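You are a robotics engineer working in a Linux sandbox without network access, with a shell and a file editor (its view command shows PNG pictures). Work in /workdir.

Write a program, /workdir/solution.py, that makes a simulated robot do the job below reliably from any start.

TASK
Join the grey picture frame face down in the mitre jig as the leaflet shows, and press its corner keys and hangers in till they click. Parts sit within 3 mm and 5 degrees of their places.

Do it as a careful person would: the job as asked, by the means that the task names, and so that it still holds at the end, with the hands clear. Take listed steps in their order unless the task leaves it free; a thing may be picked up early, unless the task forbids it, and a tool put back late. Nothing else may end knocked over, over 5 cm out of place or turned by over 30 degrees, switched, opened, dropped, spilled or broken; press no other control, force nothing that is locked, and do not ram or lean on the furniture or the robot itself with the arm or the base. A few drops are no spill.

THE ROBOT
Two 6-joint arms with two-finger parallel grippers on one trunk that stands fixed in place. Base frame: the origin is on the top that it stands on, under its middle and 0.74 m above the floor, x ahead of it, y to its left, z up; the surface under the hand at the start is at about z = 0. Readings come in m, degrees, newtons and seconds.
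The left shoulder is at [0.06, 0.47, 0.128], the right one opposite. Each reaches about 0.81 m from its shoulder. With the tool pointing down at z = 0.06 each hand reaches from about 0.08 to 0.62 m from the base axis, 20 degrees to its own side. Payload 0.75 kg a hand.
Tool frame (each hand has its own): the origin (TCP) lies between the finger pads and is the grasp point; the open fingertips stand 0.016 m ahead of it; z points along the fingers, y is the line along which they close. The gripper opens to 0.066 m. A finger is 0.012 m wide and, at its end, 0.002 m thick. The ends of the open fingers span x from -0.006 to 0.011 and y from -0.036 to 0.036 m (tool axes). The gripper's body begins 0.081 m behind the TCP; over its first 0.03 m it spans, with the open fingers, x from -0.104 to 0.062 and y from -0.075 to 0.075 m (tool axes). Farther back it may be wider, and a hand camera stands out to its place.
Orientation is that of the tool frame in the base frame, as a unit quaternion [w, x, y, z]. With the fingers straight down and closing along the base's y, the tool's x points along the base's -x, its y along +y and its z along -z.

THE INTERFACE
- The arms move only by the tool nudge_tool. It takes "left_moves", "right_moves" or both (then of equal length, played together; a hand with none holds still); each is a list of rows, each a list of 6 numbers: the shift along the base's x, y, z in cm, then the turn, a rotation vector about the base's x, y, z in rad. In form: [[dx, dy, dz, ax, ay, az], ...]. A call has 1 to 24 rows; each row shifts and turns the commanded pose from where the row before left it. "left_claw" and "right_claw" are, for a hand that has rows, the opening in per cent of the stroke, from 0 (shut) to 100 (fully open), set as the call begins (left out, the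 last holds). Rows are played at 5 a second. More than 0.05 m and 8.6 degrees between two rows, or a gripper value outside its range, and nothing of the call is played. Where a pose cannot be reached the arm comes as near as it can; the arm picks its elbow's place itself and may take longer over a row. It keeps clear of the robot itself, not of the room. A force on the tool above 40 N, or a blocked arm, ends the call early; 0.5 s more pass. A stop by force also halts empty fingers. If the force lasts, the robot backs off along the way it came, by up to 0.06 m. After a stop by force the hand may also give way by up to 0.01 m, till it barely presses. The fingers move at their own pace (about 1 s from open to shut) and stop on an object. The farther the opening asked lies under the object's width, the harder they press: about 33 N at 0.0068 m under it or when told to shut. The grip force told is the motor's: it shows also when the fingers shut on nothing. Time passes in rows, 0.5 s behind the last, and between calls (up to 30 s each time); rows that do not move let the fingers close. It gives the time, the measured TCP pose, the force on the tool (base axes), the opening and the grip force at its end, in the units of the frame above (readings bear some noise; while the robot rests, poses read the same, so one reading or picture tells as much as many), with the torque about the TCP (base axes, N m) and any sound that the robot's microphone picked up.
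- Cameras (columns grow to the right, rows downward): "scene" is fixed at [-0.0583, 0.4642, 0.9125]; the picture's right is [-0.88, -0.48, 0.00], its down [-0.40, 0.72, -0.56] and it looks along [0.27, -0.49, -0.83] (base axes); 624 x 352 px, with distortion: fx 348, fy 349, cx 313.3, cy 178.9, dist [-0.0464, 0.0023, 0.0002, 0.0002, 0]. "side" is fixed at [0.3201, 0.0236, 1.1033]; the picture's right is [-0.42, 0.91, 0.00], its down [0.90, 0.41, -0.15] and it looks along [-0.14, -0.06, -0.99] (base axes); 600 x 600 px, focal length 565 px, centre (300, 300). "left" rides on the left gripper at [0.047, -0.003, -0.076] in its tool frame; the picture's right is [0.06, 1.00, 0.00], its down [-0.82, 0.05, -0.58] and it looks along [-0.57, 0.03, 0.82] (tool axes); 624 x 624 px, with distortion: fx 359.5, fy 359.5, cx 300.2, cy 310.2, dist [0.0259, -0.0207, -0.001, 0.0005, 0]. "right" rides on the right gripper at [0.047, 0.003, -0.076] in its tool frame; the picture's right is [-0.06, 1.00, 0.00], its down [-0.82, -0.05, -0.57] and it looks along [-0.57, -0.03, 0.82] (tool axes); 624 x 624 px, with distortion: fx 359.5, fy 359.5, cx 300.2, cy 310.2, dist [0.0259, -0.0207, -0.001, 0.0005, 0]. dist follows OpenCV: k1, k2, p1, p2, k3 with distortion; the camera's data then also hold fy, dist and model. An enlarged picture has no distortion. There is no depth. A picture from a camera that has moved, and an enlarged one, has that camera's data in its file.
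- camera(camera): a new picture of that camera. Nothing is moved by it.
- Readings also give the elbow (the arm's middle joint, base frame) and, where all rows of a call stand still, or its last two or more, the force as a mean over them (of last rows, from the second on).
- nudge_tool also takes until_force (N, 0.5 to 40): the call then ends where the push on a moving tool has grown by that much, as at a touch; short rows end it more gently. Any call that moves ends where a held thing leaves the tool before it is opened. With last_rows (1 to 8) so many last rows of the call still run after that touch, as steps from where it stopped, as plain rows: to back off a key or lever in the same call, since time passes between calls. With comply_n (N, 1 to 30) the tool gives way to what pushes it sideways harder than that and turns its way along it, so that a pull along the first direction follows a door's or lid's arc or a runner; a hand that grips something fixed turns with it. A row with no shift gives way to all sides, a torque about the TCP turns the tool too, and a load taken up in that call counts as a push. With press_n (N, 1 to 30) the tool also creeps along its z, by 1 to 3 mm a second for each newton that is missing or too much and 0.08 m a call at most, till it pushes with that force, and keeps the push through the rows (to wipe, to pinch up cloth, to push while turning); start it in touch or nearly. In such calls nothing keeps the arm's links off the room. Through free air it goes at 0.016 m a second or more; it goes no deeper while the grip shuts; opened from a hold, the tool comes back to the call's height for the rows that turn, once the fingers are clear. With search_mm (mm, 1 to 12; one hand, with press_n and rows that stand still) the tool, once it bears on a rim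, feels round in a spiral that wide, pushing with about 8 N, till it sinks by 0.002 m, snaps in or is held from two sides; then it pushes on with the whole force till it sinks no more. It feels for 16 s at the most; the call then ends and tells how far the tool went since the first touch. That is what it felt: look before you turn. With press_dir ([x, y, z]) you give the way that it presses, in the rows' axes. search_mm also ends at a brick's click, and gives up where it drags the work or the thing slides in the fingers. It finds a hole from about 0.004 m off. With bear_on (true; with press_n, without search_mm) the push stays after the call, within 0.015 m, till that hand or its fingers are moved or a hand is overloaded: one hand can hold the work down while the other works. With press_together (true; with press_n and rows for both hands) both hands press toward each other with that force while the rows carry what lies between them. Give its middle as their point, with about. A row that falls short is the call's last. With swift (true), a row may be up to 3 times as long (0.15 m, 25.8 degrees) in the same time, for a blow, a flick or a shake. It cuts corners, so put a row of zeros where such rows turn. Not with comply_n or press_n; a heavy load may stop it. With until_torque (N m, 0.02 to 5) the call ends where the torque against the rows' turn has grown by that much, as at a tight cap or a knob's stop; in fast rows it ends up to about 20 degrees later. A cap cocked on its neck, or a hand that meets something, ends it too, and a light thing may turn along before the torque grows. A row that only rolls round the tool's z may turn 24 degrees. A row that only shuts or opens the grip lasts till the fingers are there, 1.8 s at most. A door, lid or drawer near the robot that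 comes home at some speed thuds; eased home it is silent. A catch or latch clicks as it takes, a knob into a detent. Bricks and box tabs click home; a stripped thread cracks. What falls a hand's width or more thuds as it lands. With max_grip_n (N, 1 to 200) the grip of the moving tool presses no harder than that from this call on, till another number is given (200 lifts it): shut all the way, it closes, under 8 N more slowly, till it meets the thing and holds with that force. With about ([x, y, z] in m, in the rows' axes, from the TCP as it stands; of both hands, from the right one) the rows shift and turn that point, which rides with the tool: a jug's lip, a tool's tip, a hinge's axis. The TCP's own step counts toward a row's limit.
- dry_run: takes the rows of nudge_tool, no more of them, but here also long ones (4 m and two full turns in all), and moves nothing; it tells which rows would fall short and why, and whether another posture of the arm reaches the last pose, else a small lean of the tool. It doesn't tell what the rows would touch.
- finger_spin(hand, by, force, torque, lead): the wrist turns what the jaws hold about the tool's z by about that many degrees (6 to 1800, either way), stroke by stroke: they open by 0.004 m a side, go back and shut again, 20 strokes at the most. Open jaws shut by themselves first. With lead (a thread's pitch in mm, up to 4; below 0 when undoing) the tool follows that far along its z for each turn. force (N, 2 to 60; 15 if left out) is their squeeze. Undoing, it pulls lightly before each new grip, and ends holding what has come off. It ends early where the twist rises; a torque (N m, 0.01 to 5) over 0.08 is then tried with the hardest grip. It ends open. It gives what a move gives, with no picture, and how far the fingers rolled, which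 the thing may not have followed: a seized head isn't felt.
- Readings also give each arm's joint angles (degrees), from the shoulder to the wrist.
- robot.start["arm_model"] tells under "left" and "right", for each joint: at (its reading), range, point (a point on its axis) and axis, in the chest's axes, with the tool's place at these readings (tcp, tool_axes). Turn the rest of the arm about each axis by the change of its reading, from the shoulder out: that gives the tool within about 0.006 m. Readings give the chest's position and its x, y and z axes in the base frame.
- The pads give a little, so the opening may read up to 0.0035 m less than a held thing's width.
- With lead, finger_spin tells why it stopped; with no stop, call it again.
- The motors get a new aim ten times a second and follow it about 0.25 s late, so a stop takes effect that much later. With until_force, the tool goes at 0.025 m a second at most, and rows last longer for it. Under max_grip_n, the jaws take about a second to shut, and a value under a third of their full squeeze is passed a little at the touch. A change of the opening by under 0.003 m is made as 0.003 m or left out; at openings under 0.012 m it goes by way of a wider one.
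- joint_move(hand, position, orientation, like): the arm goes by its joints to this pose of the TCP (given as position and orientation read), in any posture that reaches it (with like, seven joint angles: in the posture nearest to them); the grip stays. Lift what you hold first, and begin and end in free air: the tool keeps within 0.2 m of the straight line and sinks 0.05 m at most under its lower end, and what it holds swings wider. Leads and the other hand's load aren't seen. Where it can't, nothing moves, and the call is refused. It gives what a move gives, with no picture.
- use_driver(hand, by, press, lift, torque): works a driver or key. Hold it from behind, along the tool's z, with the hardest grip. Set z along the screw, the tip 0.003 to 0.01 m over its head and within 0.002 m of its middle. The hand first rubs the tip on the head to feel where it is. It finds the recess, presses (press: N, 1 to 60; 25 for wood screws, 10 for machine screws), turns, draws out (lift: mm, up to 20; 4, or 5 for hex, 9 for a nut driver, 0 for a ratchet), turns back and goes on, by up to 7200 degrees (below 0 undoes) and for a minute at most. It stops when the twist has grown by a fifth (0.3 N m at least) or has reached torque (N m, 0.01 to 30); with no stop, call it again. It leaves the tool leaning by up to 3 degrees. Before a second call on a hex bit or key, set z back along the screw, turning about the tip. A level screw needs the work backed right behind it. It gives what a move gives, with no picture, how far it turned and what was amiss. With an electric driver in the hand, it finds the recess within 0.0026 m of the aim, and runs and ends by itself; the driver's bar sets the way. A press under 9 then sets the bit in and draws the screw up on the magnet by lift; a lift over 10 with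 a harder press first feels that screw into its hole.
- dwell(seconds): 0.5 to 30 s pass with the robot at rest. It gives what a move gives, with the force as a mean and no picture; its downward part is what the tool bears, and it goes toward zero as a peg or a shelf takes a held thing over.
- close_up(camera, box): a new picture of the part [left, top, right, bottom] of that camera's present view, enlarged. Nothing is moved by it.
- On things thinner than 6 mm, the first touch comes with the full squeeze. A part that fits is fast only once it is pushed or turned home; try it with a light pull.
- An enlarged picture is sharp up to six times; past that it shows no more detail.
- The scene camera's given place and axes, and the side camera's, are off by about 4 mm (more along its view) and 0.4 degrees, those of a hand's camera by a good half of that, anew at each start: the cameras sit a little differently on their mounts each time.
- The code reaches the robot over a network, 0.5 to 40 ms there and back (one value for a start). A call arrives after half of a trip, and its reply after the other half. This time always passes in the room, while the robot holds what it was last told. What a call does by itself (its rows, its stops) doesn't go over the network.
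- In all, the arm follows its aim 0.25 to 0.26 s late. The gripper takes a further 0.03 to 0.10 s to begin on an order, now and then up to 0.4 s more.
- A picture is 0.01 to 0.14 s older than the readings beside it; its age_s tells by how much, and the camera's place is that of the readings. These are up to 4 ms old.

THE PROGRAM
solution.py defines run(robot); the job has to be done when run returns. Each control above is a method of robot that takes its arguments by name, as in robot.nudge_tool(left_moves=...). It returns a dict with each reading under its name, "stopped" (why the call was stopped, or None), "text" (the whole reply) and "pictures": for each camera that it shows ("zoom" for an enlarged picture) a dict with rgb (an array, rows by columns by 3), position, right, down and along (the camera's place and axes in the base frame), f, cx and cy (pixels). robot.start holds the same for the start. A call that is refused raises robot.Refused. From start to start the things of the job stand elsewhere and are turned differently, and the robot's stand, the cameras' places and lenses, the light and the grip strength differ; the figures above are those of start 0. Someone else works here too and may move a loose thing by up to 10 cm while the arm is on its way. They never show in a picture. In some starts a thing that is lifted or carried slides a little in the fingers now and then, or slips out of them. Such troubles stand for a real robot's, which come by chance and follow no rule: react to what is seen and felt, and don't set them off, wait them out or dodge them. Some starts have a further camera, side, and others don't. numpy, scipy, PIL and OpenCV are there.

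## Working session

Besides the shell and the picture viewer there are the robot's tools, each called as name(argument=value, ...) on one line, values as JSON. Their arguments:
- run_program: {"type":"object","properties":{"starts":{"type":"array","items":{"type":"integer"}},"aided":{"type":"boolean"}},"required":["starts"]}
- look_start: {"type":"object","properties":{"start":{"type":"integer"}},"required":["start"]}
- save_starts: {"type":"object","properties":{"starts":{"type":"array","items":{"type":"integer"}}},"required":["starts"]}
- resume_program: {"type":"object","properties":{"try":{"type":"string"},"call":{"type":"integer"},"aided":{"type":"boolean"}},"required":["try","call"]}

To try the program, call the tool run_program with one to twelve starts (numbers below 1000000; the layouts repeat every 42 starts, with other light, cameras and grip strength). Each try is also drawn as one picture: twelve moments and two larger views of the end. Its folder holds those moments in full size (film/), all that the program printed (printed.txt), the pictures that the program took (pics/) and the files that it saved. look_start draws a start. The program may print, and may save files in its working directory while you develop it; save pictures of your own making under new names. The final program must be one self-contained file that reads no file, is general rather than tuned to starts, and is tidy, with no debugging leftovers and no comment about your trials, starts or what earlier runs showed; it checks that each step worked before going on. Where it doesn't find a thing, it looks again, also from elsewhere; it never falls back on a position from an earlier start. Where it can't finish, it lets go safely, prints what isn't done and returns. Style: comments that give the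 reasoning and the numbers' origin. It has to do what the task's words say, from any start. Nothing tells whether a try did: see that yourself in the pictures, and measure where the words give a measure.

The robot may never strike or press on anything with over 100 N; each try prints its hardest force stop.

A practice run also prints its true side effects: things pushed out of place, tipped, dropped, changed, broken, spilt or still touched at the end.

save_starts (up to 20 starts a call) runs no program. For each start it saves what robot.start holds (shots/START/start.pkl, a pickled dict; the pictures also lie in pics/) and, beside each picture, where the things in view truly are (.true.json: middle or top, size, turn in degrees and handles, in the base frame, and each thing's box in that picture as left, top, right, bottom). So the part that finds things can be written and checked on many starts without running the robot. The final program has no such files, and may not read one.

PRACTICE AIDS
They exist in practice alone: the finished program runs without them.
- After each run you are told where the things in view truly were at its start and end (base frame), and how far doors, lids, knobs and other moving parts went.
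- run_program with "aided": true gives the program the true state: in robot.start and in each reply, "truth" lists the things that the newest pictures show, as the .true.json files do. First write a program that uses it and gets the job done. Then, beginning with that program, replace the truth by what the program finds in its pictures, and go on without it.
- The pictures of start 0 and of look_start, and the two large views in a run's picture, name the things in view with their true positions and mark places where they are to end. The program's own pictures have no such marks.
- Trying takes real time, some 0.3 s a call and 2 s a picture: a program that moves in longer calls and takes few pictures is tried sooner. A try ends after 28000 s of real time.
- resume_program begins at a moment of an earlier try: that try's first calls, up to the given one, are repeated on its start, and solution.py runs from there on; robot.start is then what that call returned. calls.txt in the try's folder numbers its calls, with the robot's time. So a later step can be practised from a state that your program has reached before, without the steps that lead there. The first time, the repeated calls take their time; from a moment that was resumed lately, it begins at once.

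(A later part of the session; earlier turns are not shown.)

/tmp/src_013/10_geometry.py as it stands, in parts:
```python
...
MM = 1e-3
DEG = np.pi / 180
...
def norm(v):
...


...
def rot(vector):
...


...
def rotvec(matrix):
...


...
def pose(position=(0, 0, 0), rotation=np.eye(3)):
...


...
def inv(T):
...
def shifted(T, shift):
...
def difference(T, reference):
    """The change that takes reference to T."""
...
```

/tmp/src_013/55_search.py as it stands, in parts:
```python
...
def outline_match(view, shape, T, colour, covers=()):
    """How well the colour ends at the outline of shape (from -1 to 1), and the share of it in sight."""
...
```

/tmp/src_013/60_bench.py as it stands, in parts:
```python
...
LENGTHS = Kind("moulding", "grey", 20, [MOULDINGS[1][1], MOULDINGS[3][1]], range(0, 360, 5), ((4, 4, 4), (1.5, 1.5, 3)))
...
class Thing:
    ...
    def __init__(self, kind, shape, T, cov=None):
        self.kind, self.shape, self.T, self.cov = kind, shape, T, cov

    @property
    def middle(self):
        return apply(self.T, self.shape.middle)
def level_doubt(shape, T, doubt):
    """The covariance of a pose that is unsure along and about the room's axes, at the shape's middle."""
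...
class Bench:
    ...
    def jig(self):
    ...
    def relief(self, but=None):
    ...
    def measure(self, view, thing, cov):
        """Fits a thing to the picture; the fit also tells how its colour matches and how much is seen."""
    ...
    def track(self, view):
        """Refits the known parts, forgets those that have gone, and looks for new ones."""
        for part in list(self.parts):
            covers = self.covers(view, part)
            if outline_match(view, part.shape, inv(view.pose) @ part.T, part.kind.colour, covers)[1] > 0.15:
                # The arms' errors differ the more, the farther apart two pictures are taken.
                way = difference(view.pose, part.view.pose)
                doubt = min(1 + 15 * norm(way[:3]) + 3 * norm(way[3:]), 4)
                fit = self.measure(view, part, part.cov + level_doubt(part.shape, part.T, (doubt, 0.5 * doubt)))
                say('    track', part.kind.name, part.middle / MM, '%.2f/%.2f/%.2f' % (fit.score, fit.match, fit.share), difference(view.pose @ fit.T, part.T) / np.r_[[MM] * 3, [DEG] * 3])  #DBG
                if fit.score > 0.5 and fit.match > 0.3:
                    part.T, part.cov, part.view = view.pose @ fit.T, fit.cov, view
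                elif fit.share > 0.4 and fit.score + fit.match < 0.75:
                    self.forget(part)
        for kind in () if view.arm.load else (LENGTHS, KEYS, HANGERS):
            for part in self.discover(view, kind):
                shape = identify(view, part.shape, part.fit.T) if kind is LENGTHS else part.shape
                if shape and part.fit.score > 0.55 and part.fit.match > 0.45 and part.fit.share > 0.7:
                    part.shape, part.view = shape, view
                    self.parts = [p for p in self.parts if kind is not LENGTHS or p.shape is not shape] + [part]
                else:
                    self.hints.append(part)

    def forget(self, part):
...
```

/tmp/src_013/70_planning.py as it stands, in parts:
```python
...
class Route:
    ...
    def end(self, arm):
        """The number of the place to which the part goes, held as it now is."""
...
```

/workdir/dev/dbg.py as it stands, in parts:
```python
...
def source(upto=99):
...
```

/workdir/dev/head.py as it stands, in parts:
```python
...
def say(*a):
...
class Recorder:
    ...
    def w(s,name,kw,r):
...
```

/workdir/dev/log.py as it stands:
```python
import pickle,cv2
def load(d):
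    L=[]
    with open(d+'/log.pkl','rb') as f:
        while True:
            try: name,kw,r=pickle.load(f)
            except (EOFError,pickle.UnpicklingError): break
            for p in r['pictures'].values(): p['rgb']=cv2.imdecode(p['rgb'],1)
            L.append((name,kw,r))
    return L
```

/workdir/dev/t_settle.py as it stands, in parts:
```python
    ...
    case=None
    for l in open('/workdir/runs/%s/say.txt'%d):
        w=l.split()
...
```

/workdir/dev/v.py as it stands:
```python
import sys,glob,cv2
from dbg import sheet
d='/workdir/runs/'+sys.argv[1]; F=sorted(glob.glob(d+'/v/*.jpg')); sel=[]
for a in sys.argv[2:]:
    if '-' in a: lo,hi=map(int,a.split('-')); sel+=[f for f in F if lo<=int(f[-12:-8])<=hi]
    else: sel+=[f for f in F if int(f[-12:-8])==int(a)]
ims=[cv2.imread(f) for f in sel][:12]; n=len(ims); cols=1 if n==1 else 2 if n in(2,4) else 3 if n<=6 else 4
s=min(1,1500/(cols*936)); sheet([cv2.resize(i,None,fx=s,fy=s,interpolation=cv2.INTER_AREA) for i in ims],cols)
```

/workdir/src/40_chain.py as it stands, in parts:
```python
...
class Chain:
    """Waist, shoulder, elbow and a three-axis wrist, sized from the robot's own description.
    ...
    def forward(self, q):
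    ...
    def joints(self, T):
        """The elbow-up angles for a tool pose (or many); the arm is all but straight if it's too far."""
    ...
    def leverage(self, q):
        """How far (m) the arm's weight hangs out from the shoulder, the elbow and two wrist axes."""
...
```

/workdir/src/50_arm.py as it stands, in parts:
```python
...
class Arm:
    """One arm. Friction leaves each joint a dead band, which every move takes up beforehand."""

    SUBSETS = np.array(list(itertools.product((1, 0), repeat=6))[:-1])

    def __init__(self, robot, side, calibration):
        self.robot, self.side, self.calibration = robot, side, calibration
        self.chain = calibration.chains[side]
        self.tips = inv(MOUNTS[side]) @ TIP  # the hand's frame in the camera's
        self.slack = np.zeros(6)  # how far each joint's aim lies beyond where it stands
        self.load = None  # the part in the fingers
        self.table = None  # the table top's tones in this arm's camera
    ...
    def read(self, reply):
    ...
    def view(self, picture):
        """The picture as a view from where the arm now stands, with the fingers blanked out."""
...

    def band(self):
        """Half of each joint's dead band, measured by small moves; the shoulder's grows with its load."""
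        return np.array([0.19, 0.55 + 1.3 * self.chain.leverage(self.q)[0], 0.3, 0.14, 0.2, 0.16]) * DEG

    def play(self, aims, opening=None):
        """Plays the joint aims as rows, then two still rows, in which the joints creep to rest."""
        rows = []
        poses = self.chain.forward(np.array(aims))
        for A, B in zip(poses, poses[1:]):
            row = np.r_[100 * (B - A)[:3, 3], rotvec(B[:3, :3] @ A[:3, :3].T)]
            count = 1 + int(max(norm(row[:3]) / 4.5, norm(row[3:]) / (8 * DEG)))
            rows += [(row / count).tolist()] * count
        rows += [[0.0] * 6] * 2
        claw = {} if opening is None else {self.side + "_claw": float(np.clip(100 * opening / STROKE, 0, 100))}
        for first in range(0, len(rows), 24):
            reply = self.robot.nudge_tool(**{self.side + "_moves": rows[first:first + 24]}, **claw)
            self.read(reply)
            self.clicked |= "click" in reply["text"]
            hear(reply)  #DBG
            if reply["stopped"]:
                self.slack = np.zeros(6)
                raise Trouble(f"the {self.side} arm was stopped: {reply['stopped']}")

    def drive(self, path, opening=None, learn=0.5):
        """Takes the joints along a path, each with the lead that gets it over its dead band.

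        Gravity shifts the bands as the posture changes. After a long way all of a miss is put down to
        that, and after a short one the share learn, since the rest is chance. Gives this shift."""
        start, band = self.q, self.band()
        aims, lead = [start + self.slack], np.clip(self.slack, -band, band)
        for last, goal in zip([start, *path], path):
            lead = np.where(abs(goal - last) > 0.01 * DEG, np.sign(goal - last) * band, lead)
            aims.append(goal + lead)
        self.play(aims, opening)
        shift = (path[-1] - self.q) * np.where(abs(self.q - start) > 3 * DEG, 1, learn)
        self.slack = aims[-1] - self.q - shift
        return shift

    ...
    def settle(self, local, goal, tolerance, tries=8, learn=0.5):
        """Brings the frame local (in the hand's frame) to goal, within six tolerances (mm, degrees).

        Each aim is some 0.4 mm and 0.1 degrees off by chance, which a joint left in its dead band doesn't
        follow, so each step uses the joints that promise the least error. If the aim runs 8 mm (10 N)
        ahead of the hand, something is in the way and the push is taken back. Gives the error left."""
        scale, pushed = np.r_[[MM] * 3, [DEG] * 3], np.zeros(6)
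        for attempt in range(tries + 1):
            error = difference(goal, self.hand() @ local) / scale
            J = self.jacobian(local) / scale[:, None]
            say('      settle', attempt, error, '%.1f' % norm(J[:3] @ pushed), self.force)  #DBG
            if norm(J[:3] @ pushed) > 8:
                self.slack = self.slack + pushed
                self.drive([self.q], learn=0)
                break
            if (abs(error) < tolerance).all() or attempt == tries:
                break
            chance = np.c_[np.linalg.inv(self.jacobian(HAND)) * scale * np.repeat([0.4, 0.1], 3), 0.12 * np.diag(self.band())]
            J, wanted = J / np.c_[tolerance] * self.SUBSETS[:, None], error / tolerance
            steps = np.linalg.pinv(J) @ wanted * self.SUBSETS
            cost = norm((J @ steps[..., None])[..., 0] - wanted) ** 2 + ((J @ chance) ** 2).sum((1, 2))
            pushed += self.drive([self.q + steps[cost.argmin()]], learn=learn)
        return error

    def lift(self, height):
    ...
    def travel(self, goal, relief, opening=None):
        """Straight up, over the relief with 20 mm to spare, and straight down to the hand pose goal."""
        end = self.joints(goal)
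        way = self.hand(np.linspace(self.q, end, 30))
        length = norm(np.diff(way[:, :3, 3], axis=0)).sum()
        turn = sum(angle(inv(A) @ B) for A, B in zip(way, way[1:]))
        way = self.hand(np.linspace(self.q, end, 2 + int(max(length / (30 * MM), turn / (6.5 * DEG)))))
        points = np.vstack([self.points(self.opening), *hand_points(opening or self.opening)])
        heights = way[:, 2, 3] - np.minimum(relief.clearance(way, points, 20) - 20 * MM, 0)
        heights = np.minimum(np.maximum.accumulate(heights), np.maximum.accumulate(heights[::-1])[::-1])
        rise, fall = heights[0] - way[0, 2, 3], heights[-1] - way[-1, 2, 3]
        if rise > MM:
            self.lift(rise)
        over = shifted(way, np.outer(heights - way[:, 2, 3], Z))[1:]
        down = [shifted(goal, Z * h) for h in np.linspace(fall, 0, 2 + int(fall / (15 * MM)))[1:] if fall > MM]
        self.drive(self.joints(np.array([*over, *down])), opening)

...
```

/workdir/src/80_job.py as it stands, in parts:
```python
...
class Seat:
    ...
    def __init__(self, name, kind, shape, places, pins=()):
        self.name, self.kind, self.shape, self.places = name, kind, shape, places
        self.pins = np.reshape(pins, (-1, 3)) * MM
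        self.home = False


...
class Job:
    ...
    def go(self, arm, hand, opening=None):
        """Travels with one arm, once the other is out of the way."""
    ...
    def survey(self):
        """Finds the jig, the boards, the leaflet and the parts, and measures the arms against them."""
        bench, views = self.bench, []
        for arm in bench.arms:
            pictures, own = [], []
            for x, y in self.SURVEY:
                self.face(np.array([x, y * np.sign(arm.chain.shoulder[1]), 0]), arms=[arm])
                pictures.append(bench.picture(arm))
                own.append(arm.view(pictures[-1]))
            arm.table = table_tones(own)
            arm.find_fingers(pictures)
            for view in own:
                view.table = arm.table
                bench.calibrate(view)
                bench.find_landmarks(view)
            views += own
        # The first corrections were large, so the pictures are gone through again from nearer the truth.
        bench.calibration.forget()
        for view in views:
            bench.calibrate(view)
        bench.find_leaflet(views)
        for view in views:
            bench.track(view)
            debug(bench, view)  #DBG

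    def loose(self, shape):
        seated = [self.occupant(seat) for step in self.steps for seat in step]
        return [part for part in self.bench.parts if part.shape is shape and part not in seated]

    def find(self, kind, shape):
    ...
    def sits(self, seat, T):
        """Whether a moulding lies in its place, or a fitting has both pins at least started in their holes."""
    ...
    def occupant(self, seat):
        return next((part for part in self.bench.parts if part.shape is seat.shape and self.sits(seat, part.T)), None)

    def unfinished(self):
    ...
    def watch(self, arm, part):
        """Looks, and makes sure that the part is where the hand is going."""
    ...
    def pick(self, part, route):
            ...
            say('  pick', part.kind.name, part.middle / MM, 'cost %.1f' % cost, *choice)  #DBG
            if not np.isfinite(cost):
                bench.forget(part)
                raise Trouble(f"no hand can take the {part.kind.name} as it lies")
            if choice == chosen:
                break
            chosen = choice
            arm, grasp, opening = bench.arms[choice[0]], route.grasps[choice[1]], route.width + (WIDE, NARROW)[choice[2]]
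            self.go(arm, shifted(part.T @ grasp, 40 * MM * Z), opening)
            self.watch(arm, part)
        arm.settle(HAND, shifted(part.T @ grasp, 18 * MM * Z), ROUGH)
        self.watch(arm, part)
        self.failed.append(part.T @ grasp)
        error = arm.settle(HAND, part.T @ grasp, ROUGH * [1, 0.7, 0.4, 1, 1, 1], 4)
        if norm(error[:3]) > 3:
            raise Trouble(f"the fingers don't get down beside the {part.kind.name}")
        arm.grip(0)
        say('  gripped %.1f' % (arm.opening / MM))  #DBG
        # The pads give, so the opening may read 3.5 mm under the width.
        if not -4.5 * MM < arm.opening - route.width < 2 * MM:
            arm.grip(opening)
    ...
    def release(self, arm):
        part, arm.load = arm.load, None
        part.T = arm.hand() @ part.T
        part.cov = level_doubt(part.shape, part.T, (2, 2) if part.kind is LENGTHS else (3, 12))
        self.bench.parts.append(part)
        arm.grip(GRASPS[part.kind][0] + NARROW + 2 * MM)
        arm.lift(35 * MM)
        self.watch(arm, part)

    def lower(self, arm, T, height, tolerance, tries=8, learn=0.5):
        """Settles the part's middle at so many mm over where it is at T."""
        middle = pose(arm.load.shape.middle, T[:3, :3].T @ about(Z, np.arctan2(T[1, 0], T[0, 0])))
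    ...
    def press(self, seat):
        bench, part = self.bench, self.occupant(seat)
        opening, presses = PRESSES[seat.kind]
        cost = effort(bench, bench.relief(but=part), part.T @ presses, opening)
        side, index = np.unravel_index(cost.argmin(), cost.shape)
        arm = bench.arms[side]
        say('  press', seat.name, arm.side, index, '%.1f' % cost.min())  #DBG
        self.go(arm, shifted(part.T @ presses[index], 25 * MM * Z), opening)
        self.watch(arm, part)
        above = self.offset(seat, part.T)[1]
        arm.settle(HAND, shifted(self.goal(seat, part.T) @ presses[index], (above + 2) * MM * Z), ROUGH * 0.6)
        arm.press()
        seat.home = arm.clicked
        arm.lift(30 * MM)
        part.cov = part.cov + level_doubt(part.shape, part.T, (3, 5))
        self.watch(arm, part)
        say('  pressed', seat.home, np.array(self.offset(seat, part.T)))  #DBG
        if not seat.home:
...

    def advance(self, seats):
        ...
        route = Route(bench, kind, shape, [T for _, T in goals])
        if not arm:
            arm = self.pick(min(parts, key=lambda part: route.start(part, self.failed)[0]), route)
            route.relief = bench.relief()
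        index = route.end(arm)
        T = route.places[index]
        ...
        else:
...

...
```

```bash
cd /workdir && cat > dev/s.py <<'E'
import sys,re
# compact view of say.txt: python s.py RUN [lo hi] [kinds]
d=sys.argv[1]; lo,hi=(int(sys.argv[2]),int(sys.argv[3])) if len(sys.argv)>3 else (0,10**6); more=sys.argv[4].split(',') if len(sys.argv)>4 else []
n=0; buf=[]; out=[]
def flush():
    global buf
    if buf: out.append('      settle x%d '%(len(buf)-1)+buf[0][buf[0].index('['):buf[0].index(']')+1]+' -> '+buf[-1][buf[-1].index('['):]); buf=[]
for l in open('/workdir/runs/%s/say.txt'%d):
    l=re.sub(r'(?<=\S) +',' ',l.rstrip()).replace('[ ','['); w=l.split()
    if not w: continue
    m=re.search(r'#(\d+)',l)
    if m: n=int(m.group(1))
    if not lo<=n<=hi: continue
    if w[0]=='settle' and 'settle' in more:
        if w[1]=='0': flush()
        buf.append(l); continue
    if w[0] in('settle','landmark','track','found','picture','truth','load','fingers','leaflet','press') and l.startswith('    ') and w[0] not in more: continue
    flush(); out.append(l[:170])
flush(); print('\n'.join(out))
E
python dev/s.py 020_start1; python dev/s.py 020_start0 0 130
```

```text
== stage #18 t=30 wall 44 ['drilled long moulding']
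  hunt moulding [357.7 513.3 10.0] 3
  pick moulding [307.8 428.9 17.5] cost 0.6 0 4 0
  pick moulding [307.5 428.0 16.6] cost -0.5 0 4 0
  gripped 27.2
  to drilled long moulding [367.2 71.4 34.0] [0.0 0.0 90.4] left 0.0 15
  laid [0.7 0.2 0.3]
== stage #45 t=81 wall 95 ['plain long moulding']
  hunt moulding [359.3 504.0 16.8] 8
  hunt moulding [312.9 373.5 24.2] 8
  pick moulding [315.2 366.6 16.4] cost 0.3 0 4 0
  pick moulding [316.1 367.0 15.5] cost -0.7 0 4 0
  gripped 27.2
  to plain long moulding [215.8 69.2 34.0] [0.0 0.0 -89.7] left 0.0 13
  laid [1.6 0.9 0.6]
== stage #75 t=129 wall 149 ['drilled long moulding']
  pick moulding [366.9 72.4 26.1] cost 1.6 0 14 0
  pick moulding [367.0 70.2 24.2] cost 0.6 0 14 0
  gripped 27.5
  to drilled long moulding [367.6 69.8 34.0] [0.0 0.0 90.3] left 0.0 17
  laid [0.2 0.2 0.9]
== stage #102 t=163 wall 191 ['drilled short moulding']
  pick moulding [321.3 308.4 15.6] cost 0.3 0 4 0
TROUBLE the moulding is not where it was
== stage #105 t=170 wall 197 ['drilled short moulding']
  hunt moulding [321.3 308.4 15.6] 4
  pick moulding [275.8 350.4 14.7] cost 0.3 0 5 0
  pick moulding [275.6 349.4 16.4] cost -0.7 0 5 0
  gripped 27.2
  to drilled short moulding [291.2 175.3 34.0] [-0.0 -0.0 -179.7] left 0.0 27
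  laid [0.4 0.1 0.2]
== stage #133 t=208 wall 244 ['plain long moulding']
  pick moulding [215.4 70.1 28.8] cost 1.2 0 24 0
  pick moulding [215.4 69.9 24.3] cost 0.2 0 24 0
  gripped 27.2
  to plain long moulding [215.7 69.0 34.0] [0.0 0.0 -89.7] left 0.0 19
  laid [1.5 -0.3 0.7]
== stage #156 t=235 wall 277 ['plain short moulding']
  pick moulding [358.4 511.7 14.0] cost 1.0 0 3 0
  pick moulding [360.4 502.5 16.8] cost -0.0 0 3 0
  gripped 27.2
  to plain short moulding [292.2 -36.9 34.0] [0.0 0.0 0.2] left 0.0 69
  laid [0.5 0.9 1.1]
== stage #180 t=268 wall 317 ['near right corner key', 'far right corner key', 'far left corner key', 'near left corner key']
  pick corner key [181.5 -129.6 8.3] cost 0.5 1 5 0
  pick corner key [183.9 -123.7 12.1] cost -0.1 1 5 0
  gripped 13.0
  to near right corner key [206.4 -47.1 34.0] [0.0 0.0 0.2] left 0.0 328
  inserted [0.7 3.6 1.9]
== stage #206 t=306 wall 359 ['drilled long moulding']
  pick moulding [373.6 66.7 24.1] cost 3.0 0 45 0
  pick moulding [367.8 69.7 24.0] cost 2.0 0 45 0
  gripped 27.2
  to drilled long moulding [368.0 69.7 34.0] [0.0 0.0 90.3] left 0.0 31
  laid [0.7 0.3 0.1]
== stage #232 t=341 wall 396 ['plain long moulding']
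  pick moulding [213.7 75.9 21.1] cost 1.2 0 24 0
  pick moulding [215.5 72.2 24.0] cost 0.2 0 24 0
  gripped 27.2
  to plain long moulding [215.9 69.0 34.0] [0.0 0.0 -89.7] left 0.0 31
  laid [2.1 4.8 2.7]
TROUBLE the plain long moulding does not go down in the jig
== stage #254 t=367 wall 434 ['plain long moulding']
  to plain long moulding [215.9 68.9 34.0] [0.0 0.0 -89.7] left 0.0 31
  laid [0.8 3.2 1.9]
TROUBLE the plain long moulding does not go down in the jig
== stage #265 t=379 wall 454 ['plain long moulding']
  to plain long moulding [215.9 69.0 34.0] [0.0 0.0 -89.7] left 0.0 31
  laid [2.8 5.3 3.0]
TROUBLE the plain long moulding does not go down in the jig
== stage #276 t=390 wall 474 ['plain long moulding']
  to plain long moulding [215.9 68.9 34.0] [0.0 0.0 -89.7] left 0.0 31
  laid [4.6 0.2 0.7]
TROUBLE the plain long moulding does not go down in the jig
== stage #286 t=399 wall 493 ['plain long moulding']
  to plain long moulding [215.8 68.9 34.0] [0.0 0.0 -89.8] left 0.0 31
  laid [1.4 4.6 2.6]
TROUBLE the plain long moulding does not go down in the jig
== stage #18 t=28 wall 42 ['drilled long moulding']
  pick moulding [295.4 307.5 15.5] cost 1.0 0 6 0
  pick moulding [294.4 309.5 16.3] cost -0.0 0 6 0
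  gripped 27.3
  to drilled long moulding [366.3 -25.6 34.0] [0.0 0.0 91.0] left 0.0 15
  laid [0.4 -0.5 0.5]
== stage #48 t=80 wall 91 ['plain long moulding']
  pick moulding [288.4 249.4 16.6] cost 0.6 0 4 0
  pick moulding [291.7 249.4 16.1] cost -0.4 0 4 0
TROUBLE the fingers don't get down beside the moulding
== stage #57 t=93 wall 105 ['plain long moulding']
  pick moulding [292.0 249.9 15.8] cost 1.7 0 14 0
TROUBLE the moulding is not where it was
== stage #61 t=99 wall 111 ['plain long moulding']
  hunt moulding [292.0 249.9 15.8] 5
  hunt moulding [285.2 252.3 -7.6] 3
  hunt moulding [293.4 309.5 16.9] 2
  hunt moulding [641.7 -488.9 13.3] 1
  hunt moulding [200.0 450.0 0.0] 0
  hunt moulding [294.7 250.4 7.9] 1
  hunt moulding [286.8 252.7 -2.9] 1
  hunt moulding [380.0 450.0 0.0] 0
  hunt moulding [380.0 300.0 0.0] 0
  hunt moulding [294.0 256.1 7.2] 1
  hunt moulding [293.4 251.4 -4.1] 1
  hunt moulding [313.0 254.8 8.5] 1
  hunt moulding [297.1 256.8 -1.1] 1
  hunt moulding [200.0 -0.0 0.0] 0
  hunt moulding [200.0 -450.0 0.0] 0
  hunt moulding [380.0 -150.0 0.0] 0
  hunt moulding [200.0 150.0 0.0] 0
  hunt moulding [310.5 258.1 4.3] 1
  hunt moulding [286.3 252.1 -5.7] 1
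  hunt moulding [289.2 257.2 12.3] 1
  hunt moulding [380.0 150.0 0.0] 0
  hunt moulding [318.6 252.8 -1.7] 1
  hunt moulding [299.7 256.2 -4.3] 1
  hunt moulding [380.0 -0.0 0.0] 0
  hunt moulding [200.0 -150.0 0.0] 0
  hunt moulding [380.0 -300.0 0.0] 0
  hunt moulding [200.0 -300.0 0.0] 0
  hunt moulding [200.0 300.0 0.0] 0
TROUBLE no moulding that is needed can be found
== stage #127 t=268 wall 282 ['plain long moulding']
  hunt moulding [380.0 450.0 0.0] 0
  hunt moulding [200.0 450.0 0.0] 0
```

```bash
cd /workdir/dev && python s.py 020_start0 48 60 settle,truth,picture,track; python v.py 020_start0 49-60
```

```text
    picture #48 left tips [368.2 -26.2 53.5]
      truth drilled long moulding [366.0 -30.0 24.0] 90.0 0 err [-0.4 1.0 0.0] dyaw 0.9 tilt 0.3
== stage #48 t=80 wall 91 ['plain long moulding']
  pick moulding [288.4 249.4 16.6] cost 0.6 0 4 0
    track moulding [289.3 186.6 18.0] 0.85/0.40/0.41 [-1.0 2.7 -1.8 2.6 -1.8 -1.3]
    track moulding [288.4 249.4 16.6] 0.94/0.77/0.70 [3.4 0.1 -0.5 -0.3 0.9 -0.3]
    track moulding [297.5 370.2 15.7] 0.94/0.12/0.19 [-0.1 -0.7 0.0 4.0 -0.5 -0.0]
    picture #51 left tips [288.9 246.6 67.9]
      truth plain long moulding [298.0 246.0 16.0] -4.0 0 err [-6.1 0.0 0.1] dyaw 1.1 tilt 0.9
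  pick moulding [291.7 249.4 16.1] cost -0.4 0 4 0
      settle x1 [-3.4 2.7 36.7 -0.5 -1.4 -0.1] -> [-10.4 -7.6 -1.1 1.6 -2.0 0.1] 10.8 [1.8 -0.4 5.7]
    track moulding [291.7 249.4 16.1] 0.94/0.75/0.68 [0.3 0.6 -0.4 -0.2 0.1 0.2]
    picture #54 left tips [276.1 262.9 29.5]
      truth plain long moulding [298.0 246.0 16.0] -4.0 0 err [-5.7 0.5 -0.2] dyaw 1.3 tilt 0.7
      settle x1 [-17.5 -13.3 14.9 3.2 -3.6 -0.1] -> [-7.6 -6.2 -1.8 1.6 -2.1 0.2] 8.7 [1.3 -3.4 6.3]
TROUBLE the fingers don't get down beside the moulding
== stage #57 t=93 wall 105 ['plain long moulding']
  pick moulding [292.0 249.9 15.8] cost 1.7 0 14 0
    track moulding [288.6 189.7 16.3] 0.86/0.35/0.39 [-0.0 0.2 0.3 -1.0 -1.1 0.6]
    track moulding [292.0 249.9 15.8] 0.30/0.31/0.74 [1.0 2.9 2.4 0.6 0.0 -0.9]
    picture #60 left tips [272.6 251.8 52.5]
TROUBLE the moulding is not where it was
```

View /workdir/dev/m.png

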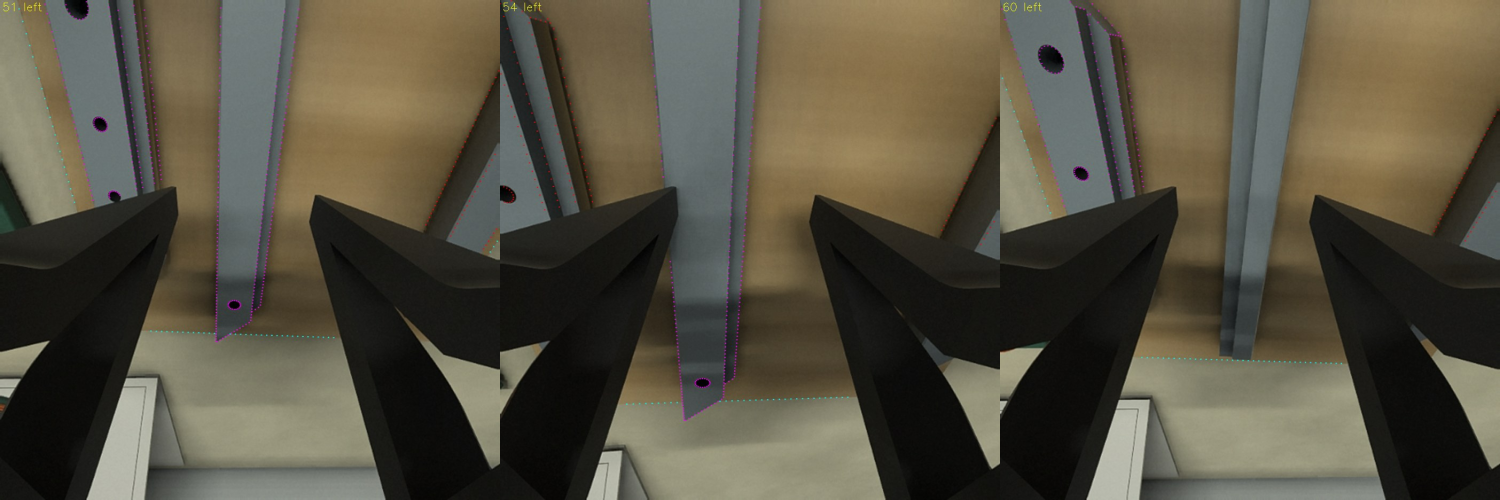

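```bash
cd /workdir/dev && python t_lead.py 020_start0 left 36 58; python s.py 020_start0 28 48 settle
```

```text
36 3 q [-56.00  40.00  63.00  61.00] dcmd [-0.47  0.01 -0.59  0.28 -0.45  0.00] dq [-0.08 -0.02 -0.31  0.13 -0.24  0.03] lead [ 0.39 -2.23  0.96 -2.02 -2.35  1.80]
37 3 q [-56.00  40.00  63.00  61.00] dcmd [-0.05 -0.01  0.72 -0.32 -0.26 -0.04] dq [-0.11 -0.14  0.20 -0.03 -0.45 -0.14] lead [ 0.45 -2.10  1.48 -2.30 -2.16  1.90]
39 3 q [-56.00  40.00  65.00  60.00] dcmd [-0.01  2.98  0.46  0.04 -0.63  0.02] dq [ 0.00  0.09  1.54 -0.08 -1.04 -0.01] lead [ 0.44  0.79  0.39 -2.18 -1.75  1.93]
40 3 q [-56.00  40.00  64.00  60.00] dcmd [ 0.00  0.22 -1.03 -0.02  0.40  0.48] dq [ 0.01  0.40 -0.50 -0.04  0.13  0.33] lead [ 0.44  0.61 -0.13 -2.16 -1.48  2.07]
41 3 q [-56.00  40.00  64.00  60.00] dcmd [-0.00 -0.03 -0.07 -0.02 -0.58  0.03] dq [-0.00  0.11 -0.36  0.04  0.15  0.04] lead [ 0.44  0.47  0.16 -2.22 -2.22  2.06]
42 3 q [-56.00  41.00  66.00  57.00] dcmd [ 0.00 -0.01  2.10 -0.30 -2.14  0.39] dq [-0.06  0.12  1.90 -0.21 -2.71  0.38] lead [ 0.50  0.34  0.36 -2.31 -1.65  2.07]
43 3 q [-56.00  41.00  67.00  56.00] dcmd [-0.00 -0.00  1.79 -0.08 -2.55  0.13] dq [ 0.04 -0.05  1.30 -0.32 -1.84  0.34] lead [ 0.46  0.38  0.85 -2.07 -2.36  1.85]
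45 2 q [-56.00  41.00  67.00  55.00] dcmd [ 0.00  0.00  0.00  0.00  0.00  0.00] dq [ 0.00  0.08  0.13  0.38 -0.16 -0.14] lead [ 0.45  0.31  0.72 -2.46 -2.20  1.99]
46 2 q [-56.00  41.00  67.00  55.00] dcmd [ 0.00  0.00  0.00  0.00  0.00  0.00] dq [-0.01 -0.02  0.10 -0.00 -0.08  0.00] lead [ 0.47  0.33  0.62 -2.45 -2.13  1.99]
47 6 q [-56.00  39.00  64.00  61.00] dcmd [ 0.01 -4.34 -3.69  0.96  5.58 -1.20] dq [-0.03 -1.78 -3.88  0.87  5.41 -1.12] lead [ 0.51 -2.23  0.82 -2.35 -1.96  1.91]
49 3 q [-56.00  39.00  64.00  61.00] dcmd [ 0.00  0.07 -0.23  0.24  0.34 -0.14] dq [-0.05 -0.09 -0.06  0.04  0.01 -0.08] lead [ 0.56 -2.07  0.65 -2.16 -1.63  1.86]
50 17 q [-45.00   0.00 118.00  59.00] dcmd [ 11.12 -36.06  54.42  11.07  -1.08 100.59] dq [ 11.60 -38.38  54.88   8.38  -1.80 102.80] lead [ 0.08  0.24  0.19  0.53 -0.92 -0.36]
52 4 q [-45.00   3.00 123.00  53.00] dcmd [-0.57  5.46  4.07  1.42 -5.88 -1.23] dq [-0.32  2.96  4.71  1.45 -5.90 -1.28] lead [-0.17  2.75 -0.45  0.50 -0.90 -0.31]
53 3 q [-45.00   4.00 123.00  55.00] dcmd [ 0.00  0.03  0.03 -0.02  2.04 -0.07] dq [ 0.01  0.33  0.04 -0.09  1.82  0.08] lead [-0.17  2.44 -0.46  0.57 -0.69 -0.46]
55 3 q [-44.00   6.00 124.00  49.00] dcmd [ 0.61  2.58  0.91 -0.34 -5.64  0.30] dq [ 0.43  2.57  0.75 -0.28 -5.50  0.31] lead [ 0.01  2.45 -0.30  0.52 -0.83 -0.47]
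56 3 q [-44.00   6.00 124.00  51.00] dcmd [ 0.00  0.05  0.02 -0.02  2.02  0.02] dq [ 0.23  0.07  0.09 -0.07  1.86  0.17] lead [-0.22  2.43 -0.37  0.57 -0.67 -0.62]
57 5 q [-44.00   3.00 123.00  58.00] dcmd [ 0.00 -4.73 -1.99 -0.10  7.08  0.08] dq [ 0.01 -3.15 -1.08  0.00  6.50  0.18] lead [-0.22  0.85 -1.28  0.47 -0.09 -0.71]
58 4 q [-44.00   2.00 122.00  61.00] dcmd [-0.00 -1.62 -0.73 -0.02  2.74  0.03] dq [ 0.06 -1.30 -1.21 -0.00  3.16  0.09] lead [-0.28  0.52 -0.80  0.45 -0.51 -0.77]
  to drilled long moulding [366.3 -25.6 34.0] [0.0 0.0 91.0] left 0.0 15
      settle x5 [0.5 1.9 1.5 -0.7 2.7 -0.5] -> [-0.0 0.0 -1.3 0.2 -0.2 -0.0] 5.0 [6.6 -9.8 -3.2]
      settle x3 [0.3 0.2 -8.3 0.2 -0.2 -0.0] -> [-0.9 -0.6 1.1 -0.1 0.2 0.2] 3.8 [-8.1 13.9 0.3]
      settle x1 [-0.9 -0.6 -6.9 -0.1 0.2 0.2] -> [-0.5 -1.0 3.1 0.3 -0.4 0.1] 0.0 [5.5 -7.7 3.0]
      settle x1 [-0.4 -0.9 -6.4 0.3 -0.4 0.1] -> [-0.4 -0.8 -1.0 0.6 -1.0 -0.0] 0.0 [6.6 -9.3 9.1]
  laid [0.4 -0.5 0.5]
== stage #48 t=80 wall 91 ['plain long moulding']
  pick moulding [288.4 249.4 16.6] cost 0.6 0 4 0
```

```bash
cd /workdir/dev && cat > t_bias.py <<'E'
from dbg import *
import log,sys
from scipy.optimize import least_squares
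exec(source(40)); np.set_printoptions(precision=2,suppress=True,linewidth=190,floatmode='fixed',sign=' ')
def data(d,h):
    L=log.load('/workdir/runs/'+d); ch=Chain(L[0][2],h)
    def tool(r): q=r[h+'_orientation']; return pose(r[h+'_position'],Rotation.from_quat([*q[1:],q[0]]).as_matrix())
    C=tool(L[0][2]); C0=C; out=[]; s=np.zeros(6); qa=ch.joints(C); sl=np.zeros(6)
    for n,(name,kw,r) in enumerate(L):
        if name=='nudge_tool' and h+'_moves' in kw:
            for row in kw[h+'_moves']:
                C=pose(C[:3,3]+np.array(row[:3])/100,rot(row[3:])@C[:3,:3]); a=ch.joints(C)
                band=np.array([0.19,0.55+1.3*ch.leverage(a)[0],0.3,0.14,0.2,0.16])*DEG
                sl=np.clip(sl+a-qa,-band,band); qa=a
            if r['stopped']: break
            if len(kw[h+'_moves'])>5 and len(kw[h+'_moves'])<24 and not any(kw[h+'_moves'][-1]): out.append((C,ch.joints(tool(r)),sl.copy(),r[h+'_opening']))
    return out,ch,C0
if __name__=='__main__':
  for d in sys.argv[1:]:
    for h in('left','right'):
        D,ch,C0=data(d,h)
        if len(D)<6: continue
        C=np.array([x[0] for x in D]); q=np.array([x[1] for x in D]); sl=np.array([x[2] for x in D]); lev=ch.leverage(q)
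        def res(p,use):
            p=p*use; A=pose(C[:,:3,3]+p[:3]*MM,C[:,:3,:3]@rot(p[3:6]*DEG))
            return ((ch.joints(A)-q-sl)/DEG-p[6:12]-(lev*p[12:16])@np.eye(6)[1:5])
        print(d,h,len(D),'start',C0[:3,3]/MM,rotvec(C0[:3,:3].T@np.diag([-1.,1,-1]))/DEG,'raw',res(np.zeros(16),1).std(0))
        for nm,use in(('d+delta',np.r_[[1]*6,[0]*10]),('+sag',np.r_[[1]*6,[0]*6,[1]*4]),('joint',np.r_[[0]*6,[1]*10]),('all',np.ones(16))):
            p=least_squares(lambda p:np.r_[res(p,use).ravel(),p*0.01],np.zeros(16),loss='soft_l1').x
            print('  %8s'%nm,np.sqrt((res(p,use)**2).mean(0)),'d',p[:3],'delta',p[3:6],'j',p[6:12],'sag',p[12:])
E
python t_bias.py 020_start0 020_start1 012_start3
```

```text
020_start0 left 85 start [ 352.20   41.10  212.50] [ 0.69 -0.46 -0.11] raw [ 0.75  0.91  1.05  1.06  1.25  1.34]
   d+delta [ 0.31  0.73  0.48  0.20  0.38  0.29] d [  1.63   0.30  10.81] delta [ 1.27 -0.80 -0.04] j [ 0.00  0.00  0.00  0.00  0.00  0.00] sag [ 0.00  0.00  0.00  0.00]
      +sag [ 0.26  0.32  0.35  0.13  0.24  0.26] d [  0.19   1.24  12.27] delta [ 1.25 -0.88 -0.03] j [-0.00  0.00 -0.00 -0.00  0.00 -0.00] sag [-2.86 -0.95 -3.64 -5.54]
     joint [ 0.75  0.83  0.98  0.68  1.16  1.35] d [ 0.00  0.00  0.00] delta [ 0.00  0.00  0.00] j [-0.44  0.73 -9.31  0.46 -1.66 -0.43] sag [ -4.11  37.42 -32.00 -32.69]
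       all [ 0.25  0.29  0.34  0.13  0.24  0.25] d [  0.91   1.53  13.34] delta [ 1.29 -0.81 -0.08] j [ 0.15  0.70 -0.36 -0.04  0.23  0.06] sag [-4.66 -0.70 -5.56 -7.82]
020_start0 right 53 start [ 453.40 -386.80  214.30] [ 0.00 -0.69  0.11] raw [ 0.72  0.80  0.63  0.81  0.61  0.91]
   d+delta [ 0.35  0.77  0.53  0.16  0.38  0.35] d [ 1.60  0.25  5.95] delta [-0.21 -1.14  0.05] j [ 0.00  0.00  0.00  0.00  0.00  0.00] sag [ 0.00  0.00  0.00  0.00]
      +sag [ 0.35  0.31  0.42  0.14  0.29  0.35] d [ 0.22  0.20  7.77] delta [-0.28 -1.35 -0.07] j [ 0.00  0.00 -0.00  0.00  0.00  0.00] sag [-2.92 -1.07  2.12 -1.23]
     joint [ 0.72  0.39  0.64  0.46  0.56  0.91] d [ 0.00  0.00  0.00] delta [ 0.00  0.00  0.00] j [-0.21  1.61  2.78 -0.55 -0.77 -0.60] sag [ -6.54  -6.05 -42.41 -22.08]
       all [ 0.34  0.26  0.42  0.14  0.28  0.34] d [ 0.73  0.13  6.55] delta [-0.34 -1.29  0.00] j [-0.03  0.68 -3.47  0.03 -0.25 -0.04] sag [-4.71 11.26  1.14 -3.52]
020_start1 left 29 start [ 365.80  204.30  214.20] [ 0.46 -0.46  0.00] raw [ 0.46  0.83  0.89  0.85  0.83  0.80]
   d+delta [ 0.21  0.78  0.56  0.16  0.44  0.27] d [ 1.39 -1.11  5.49] delta [ 0.71 -0.82  0.00] j [ 0.00  0.00  0.00  0.00  0.00  0.00] sag [ 0.00  0.00  0.00  0.00]
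      +sag [ 0.16  0.28  0.32  0.15  0.21  0.24] d [-0.11 -0.30  8.38] delta [ 0.75 -0.94  0.02] j [-0.00  0.00 -0.00  0.00  0.00 -0.00] sag [-2.81 -1.37 -3.47 -4.90]
     joint [ 0.46  0.54  0.64  0.70  0.82  0.80] d [ 0.00  0.00  0.00] delta [ 0.00  0.00  0.00] j [-0.08  2.16 -9.24  0.23 -0.94 -0.26] sag [ -6.58  34.49 -30.52 -11.89]
       all [ 0.17  0.23  0.30  0.14  0.21  0.24] d [ 0.90  0.34  6.15] delta [ 0.76 -0.92 -0.05] j [ 0.15  0.77 -1.75 -0.00 -0.44  0.07] sag [-4.31  5.71 -3.82 -7.42]
020_start1 right 10 start [ 325.90 -138.40  214.00] [-0.46 -0.34  0.11] raw [ 0.58  0.62  0.63  0.69  0.96  0.78]
   d+delta [ 0.23  0.76  0.36  0.19  0.30  0.25] d [ 0.53  0.10  6.26] delta [-0.87 -0.58  0.15] j [ 0.00  0.00  0.00  0.00  0.00  0.00] sag [ 0.00  0.00  0.00  0.00]
      +sag [ 0.15  0.14  0.19  0.11  0.15  0.22] d [-1.46 -0.51  7.95] delta [-0.84 -0.68  0.09] j [ 0.00  0.00 -0.00 -0.00 -0.00  0.00] sag [-3.02 -0.49 -5.50  2.49]
     joint [ 0.58  0.36  0.60  0.35  0.94  0.78] d [ 0.00  0.00  0.00] delta [ 0.00  0.00  0.00] j [ 0.24  1.33 -3.61 -0.60 -0.86  0.04] sag [ -5.01  15.16 -35.45  18.96]
       all [ 0.15  0.13  0.18  0.07  0.14  0.22] d [-1.25 -0.42  9.11] delta [-0.87 -0.64  0.04] j [-0.01  0.33 -0.58  0.08  0.26 -0.04] sag [-3.85  0.65 -4.33  4.09]
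012_start3 left 6 start [ 290.20    0.30  212.80] [ 0.80 -0.34  0.00] raw [ 0.35  0.19  0.51  0.55  0.54  0.53]
   d+delta [ 0.16  0.24  0.42  0.35  0.24  0.17] d [ 0.49  0.53  7.71] delta [ 0.94 -0.05  0.06] j [ 0.00  0.00  0.00  0.00  0.00  0.00] sag [ 0.00  0.00  0.00  0.00]
      +sag [ 0.18  0.10  0.34  0.15  0.15  0.20] d [-0.59  0.24  8.94] delta [ 1.10  0.03  0.12] j [-0.00 -0.00 -0.00 -0.00 -0.00 -0.00] sag [ -1.17  -0.50 -19.35  -1.36]
     joint [ 0.35  0.19  0.45  0.27  0.53  0.53] d [ 0.00  0.00  0.00] delta [ 0.00  0.00  0.00] j [-0.55  0.04 -6.86  0.91 -0.90 -0.29] sag [  0.42  26.54 -32.98   7.94]
       all [ 0.16  0.09  0.29  0.08  0.15  0.19] d [-0.06 -0.92  6.51] delta [ 1.20 -0.15  0.10] j [-0.22  0.15 -7.64 -0.05 -0.66 -0.10] sag [ -1.41  26.86 -12.98  -4.11]
012_start3 right 10 start [ 380.60 -402.80  289.30] [-0.23 -0.57  0.11] raw [ 0.38  0.64  0.24  0.68  0.31  0.51]
   d+delta [ 0.22  0.72  0.30  0.26  0.35  0.16] d [-0.38 -0.03  3.03] delta [-0.12 -0.72  0.14] j [ 0.00  0.00  0.00  0.00  0.00  0.00] sag [ 0.00  0.00  0.00  0.00]
      +sag [ 0.20  0.36  0.18  0.05  0.15  0.15] d [-2.03 -0.34  4.43] delta [-0.15 -0.89  0.11] j [-0.00  0.00 -0.00  0.00  0.00 -0.00] sag [-2.97 -0.35 -6.54  8.75]
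     joint [ 0.38  0.32  0.23  0.10  0.29  0.51] d [ 0.00  0.00  0.00] delta [ 0.00  0.00  0.00] j [-0.06  2.07 -1.21 -0.18 -0.21 -0.17] sag [ -6.44   4.05 -35.41   9.61]
       all [ 0.19  0.28  0.17  0.06  0.16  0.13] d [-1.01 -0.92  4.13] delta [-0.19 -0.78  0.14] j [-0.19  1.10  0.97 -0.01 -0.04 -0.13] sag [ -5.68  -4.14 -10.47   6.04]
```

```bash
cd /workdir && python - <<'E'
s=open('src/50_arm.py').read()
s=s.replace('''        """Plays the joint aims as rows, then two still rows, in which the joints creep to rest."""
        rows = []
        poses = self.chain.forward(np.array(aims))
''','''        """Plays the joint aims as rows, then two still rows, in which the joints creep to rest."""
        rows, aims = [], np.array(aims)
        poses = self.chain.forward(aims - self.chain.leverage(aims) * self.DROOP @ np.eye(6)[1:5])
''')
s=s.replace('''    SUBSETS = np.array''','''    # How far the shoulder, the elbow and two wrist joints hang under their aims for each m of leverage,
    # fitted to where long moves end.
    DROOP = np.array([2.9, 1.0, 4.0, 4.0]) * DEG
    SUBSETS = np.array''')
s=s.replace('''        Gravity shifts the bands as the posture changes. After a long way all of a miss is put down to
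        that, and after a short one the share learn, since the rest is chance. Gives this shift."""
        start, band = self.q, self.band()
''','''        The share learn of the miss is put down to a shift of the bands, which is given; the rest is chance."""
        start, band = self.q, self.band(path[-1])
''')
s=s.replace("(path[-1] - self.q) * np.where(abs(self.q - start) > 3 * DEG, 1, learn)","learn * (path[-1] - self.q)")
s=s.replace("def band(self):","def band(self, q):").replace("self.chain.leverage(self.q)[0], 0.3","self.chain.leverage(q)[0], 0.3").replace("np.diag(self.band())","np.diag(self.band(self.q))")
s=s.replace("self.drive(self.joints(np.array([*over, *down])), opening)","self.drive(self.joints(np.array([*over, *down])), opening, 0.8)")
s=s.replace('''            pushed += self.drive([self.q + steps[cost.argmin()]], learn=learn)
''','''            step = steps[cost.argmin()] if norm(error[:3]) < 12 else self.joints(goal @ inv(local)) - self.q
            pushed += self.drive([self.q + step], learn=learn)
''')
open('src/50_arm.py','w').write(s)

s=open('src/60_bench.py').read()
s=s.replace('''        self.kind, self.shape, self.T, self.cov = kind, shape, T, cov
''','''        self.kind, self.shape, self.T, self.cov = kind, shape, T, cov
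        self.view = None  # the picture in which it was last measured
        self.anchor = None  # for a part that sits in the jig: its pose in the jig's frame
''')
a=s.index('        for part in list(self.parts):\n            covers'); b=s.index("        for kind in () if view.arm.load")
s=s[:a]+'''        for part in list(self.parts):
            if part.anchor is not None:
                part.T, doubt = self.jig.T @ part.anchor, (1.2, 0.4 if part.kind is LENGTHS else 2)
                part.cov = np.zeros((6, 6))
            else:
                # The arms' errors differ the more, the farther apart two pictures are taken.
                way = difference(view.pose, part.view.pose)
                doubt = np.multiply(min(1 + 15 * norm(way[:3]) + 3 * norm(way[3:]), 4), (1, 0.5))
            covers = self.covers(view, part)
            if outline_match(view, part.shape, inv(view.pose) @ part.T, part.kind.colour, covers)[1] > 0.15:
                fit = self.measure(view, part, part.cov + level_doubt(part.shape, part.T, doubt))
                say('    track', part.kind.name, 'A' * (part.anchor is not None), part.middle / MM, '%.2f/%.2f/%.2f' % (fit.score, fit.match, fit.share), difference(view.pose @ fit.T, part.T) / np.r_[[MM] * 3, [DEG] * 3])  #DBG
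                if fit.score > 0.5 and fit.match > 0.3 - (part.anchor is not None):
                    part.T, part.cov, part.view = view.pose @ fit.T, fit.cov, view
                elif fit.share > 0.4 and fit.score + fit.match < 0.75:
                    say('  FORGET', part.kind.name, part.middle / MM, '%.2f/%.2f/%.2f' % (fit.score, fit.match, fit.share))  #DBG
                    self.forget(part)
'''+s[b:]
open('src/60_bench.py','w').write(s)

s=open('src/80_job.py').read()
s=s.replace('''        self.home = False
''','''        self.part, self.home = None, False
''')
s=s.replace('''        seated = [self.occupant(seat) for step in self.steps for seat in step]
        return [part for part in self.bench.parts if part.shape is shape and part not in seated]
''','''        return [part for part in self.bench.parts if part.shape is shape and part.anchor is None]
''')
s=s.replace('''        return next((part for part in self.bench.parts if part.shape is seat.shape and self.sits(seat, part.T)), None)
''','''        return seat.part if seat.part in self.bench.parts and seat.part.anchor is not None else None

    def anchor(self, part):
        """Notes whether a part that has just been seen from close by sits in one of the seats."""
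        part.anchor = None
        for seat in itertools.chain(*self.steps):
            if seat.shape is part.shape and self.sits(seat, part.T):
                seat.part, part.anchor = part, inv(self.bench.jig.T) @ part.T
                if seat.kind is LENGTHS:
                    part.anchor = seat.places[0]
        return part.anchor is not None
''')
s=s.replace('''            self.go(arm, shifted(part.T @ grasp, 40 * MM * Z), opening)
            self.watch(arm, part)
''','''            self.go(arm, shifted(part.T @ grasp, 40 * MM * Z), opening)
            self.watch(arm, part)
            if self.anchor(part):
                return None
''')
s=s.replace('''        arm.lift(35 * MM)
        self.watch(arm, part)
''','''        arm.lift(35 * MM)
        self.watch(arm, part)
        self.anchor(part)
        say('  released', part.anchor is not None, part.middle / MM)  #DBG
''')
s=s.replace('''        part.cov = part.cov + level_doubt(part.shape, part.T, (3, 5))
        self.watch(arm, part)
''','''        part.anchor, part.cov = None, level_doubt(part.shape, part.T, (3, 5))
        self.watch(arm, part)
        self.anchor(part)
''')
s=s.replace('''            route.relief = bench.relief()
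''','''            if not arm:
                return None
            route.relief = bench.relief()
''')
open('src/80_job.py','w').write(s)
E
python build.py e_job; python dev/s.py 020_start1 180 206 settle,truth,load,picture; cd dev; python v.py 020_start1 181-206
```

```text
1600 lines
    picture #180 left tips [292.4 -37.8 57.3]
      truth plain short moulding [289.0 -36.0 24.0] 0.0 0 err [1.0 0.2 0.4] dyaw 0.2 tilt 0.5
== stage #180 t=268 wall 317 ['near right corner key', 'far right corner key', 'far left corner key', 'near left corner key']
  pick corner key [181.5 -129.6 8.3] cost 0.5 1 5 0
    picture #184 right tips [164.8 -140.5 42.7]
      truth corner key [181.0 -123.0 12.0] -108.0 28 err [1.0 0.0 0.1] dyaw 0.6 tilt 27.4
  pick corner key [183.9 -123.7 12.1] cost -0.1 1 5 0
      settle x2 [-13.5 2.2 12.5 11.3 8.6 -1.1] -> [0.2 -0.0 -0.4 0.0 -0.4 -0.3] 2.3 [-2.0 -12.2 -1.1]
    picture #187 right tips [169.3 -128.1 28.8]
      truth corner key [181.0 -123.0 12.0] -108.0 28 err [0.7 -0.1 0.9] dyaw 0.1 tilt 28.0
      settle x1 [-2.9 7.3 14.2 0.0 0.9 -0.5] -> [-1.4 0.5 0.5 -0.1 -0.2 -0.6] 0.6 [0.2 2.9 5.6]
  gripped 13.0
    load 0.72 57 [-5.9 0.2 -4.5 0.9 -4.5 -0.4]
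    picture #192 right tips [169.4 -130.0 37.0]
      truth LOAD corner key [182.0 -123.0 37.0] -108.0 27 err [3.2 2.5 -3.2] dyaw -2.9 tilt 31.2
  to near right corner key [206.4 -47.1 34.0] [0.0 0.0 0.2] left 0.0 328
    load 0.82 49 [4.8 0.0 5.1 -0.2 4.6 0.3]
    picture #195 right tips [241.4 -40.6 59.9]
      truth plain short moulding [289.0 -36.0 24.0] 0.0 0 err [1.4 0.3 0.0] dyaw 0.2 tilt 1.1
      truth LOAD corner key [228.0 -27.0 57.0] 0.0 8 err [1.1 -0.5 1.1] dyaw -0.2 tilt 6.8
      settle x2 [-3.7 1.0 -12.7 1.7 -6.6 0.3] -> [0.2 -0.7 2.3 0.2 0.0 -0.1] 5.0 [-5.6 -15.3 -0.7]
    load 0.74 51 [0.5 0.1 -0.2 -0.6 -2.0 -0.2]
    picture #198 right tips [235.9 -39.1 46.4]
      truth plain short moulding [290.0 -36.0 24.0] 0.0 0 err [0.9 0.8 -0.0] dyaw 0.3 tilt 1.4
      truth LOAD corner key [223.0 -26.0 43.0] 0.0 0 err [1.4 0.0 1.0] dyaw 0.2 tilt 2.3
      settle x2 [-0.4 -0.8 0.4 0.7 2.2 0.1] -> [0.6 -0.2 -1.2 0.3 0.0 -0.3] 0.8 [-0.9 -4.6 1.2]
      settle x1 [0.6 -0.1 -8.7 0.3 0.0 -0.3] -> [-0.4 -0.5 -0.5 -0.4 0.7 0.2] 0.0 [4.0 9.4 10.8]
    load 0.74 51 [-0.4 0.2 0.2 1.1 1.7 -0.1]
    picture #202 right tips [236.0 -39.5 39.4]
      truth plain short moulding [289.0 -35.0 24.0] 0.0 1 err [1.9 -0.0 0.1] dyaw 0.5 tilt 1.4
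      truth LOAD corner key [223.0 -26.0 37.0] 0.0 3 err [1.0 -0.1 0.5] dyaw 0.0 tilt 1.9
  inserted [0.7 3.6 1.9]
    picture #206 right tips [235.0 -41.0 72.1]
      truth corner key [223.0 -26.0 37.0] 0.0 4 err [0.8 -0.4 0.3] dyaw -0.0 tilt 2.6
== stage #206 t=306 wall 359 ['drilled long moulding']
  pick moulding [373.6 66.7 24.1] cost 3.0 0 45 0
```

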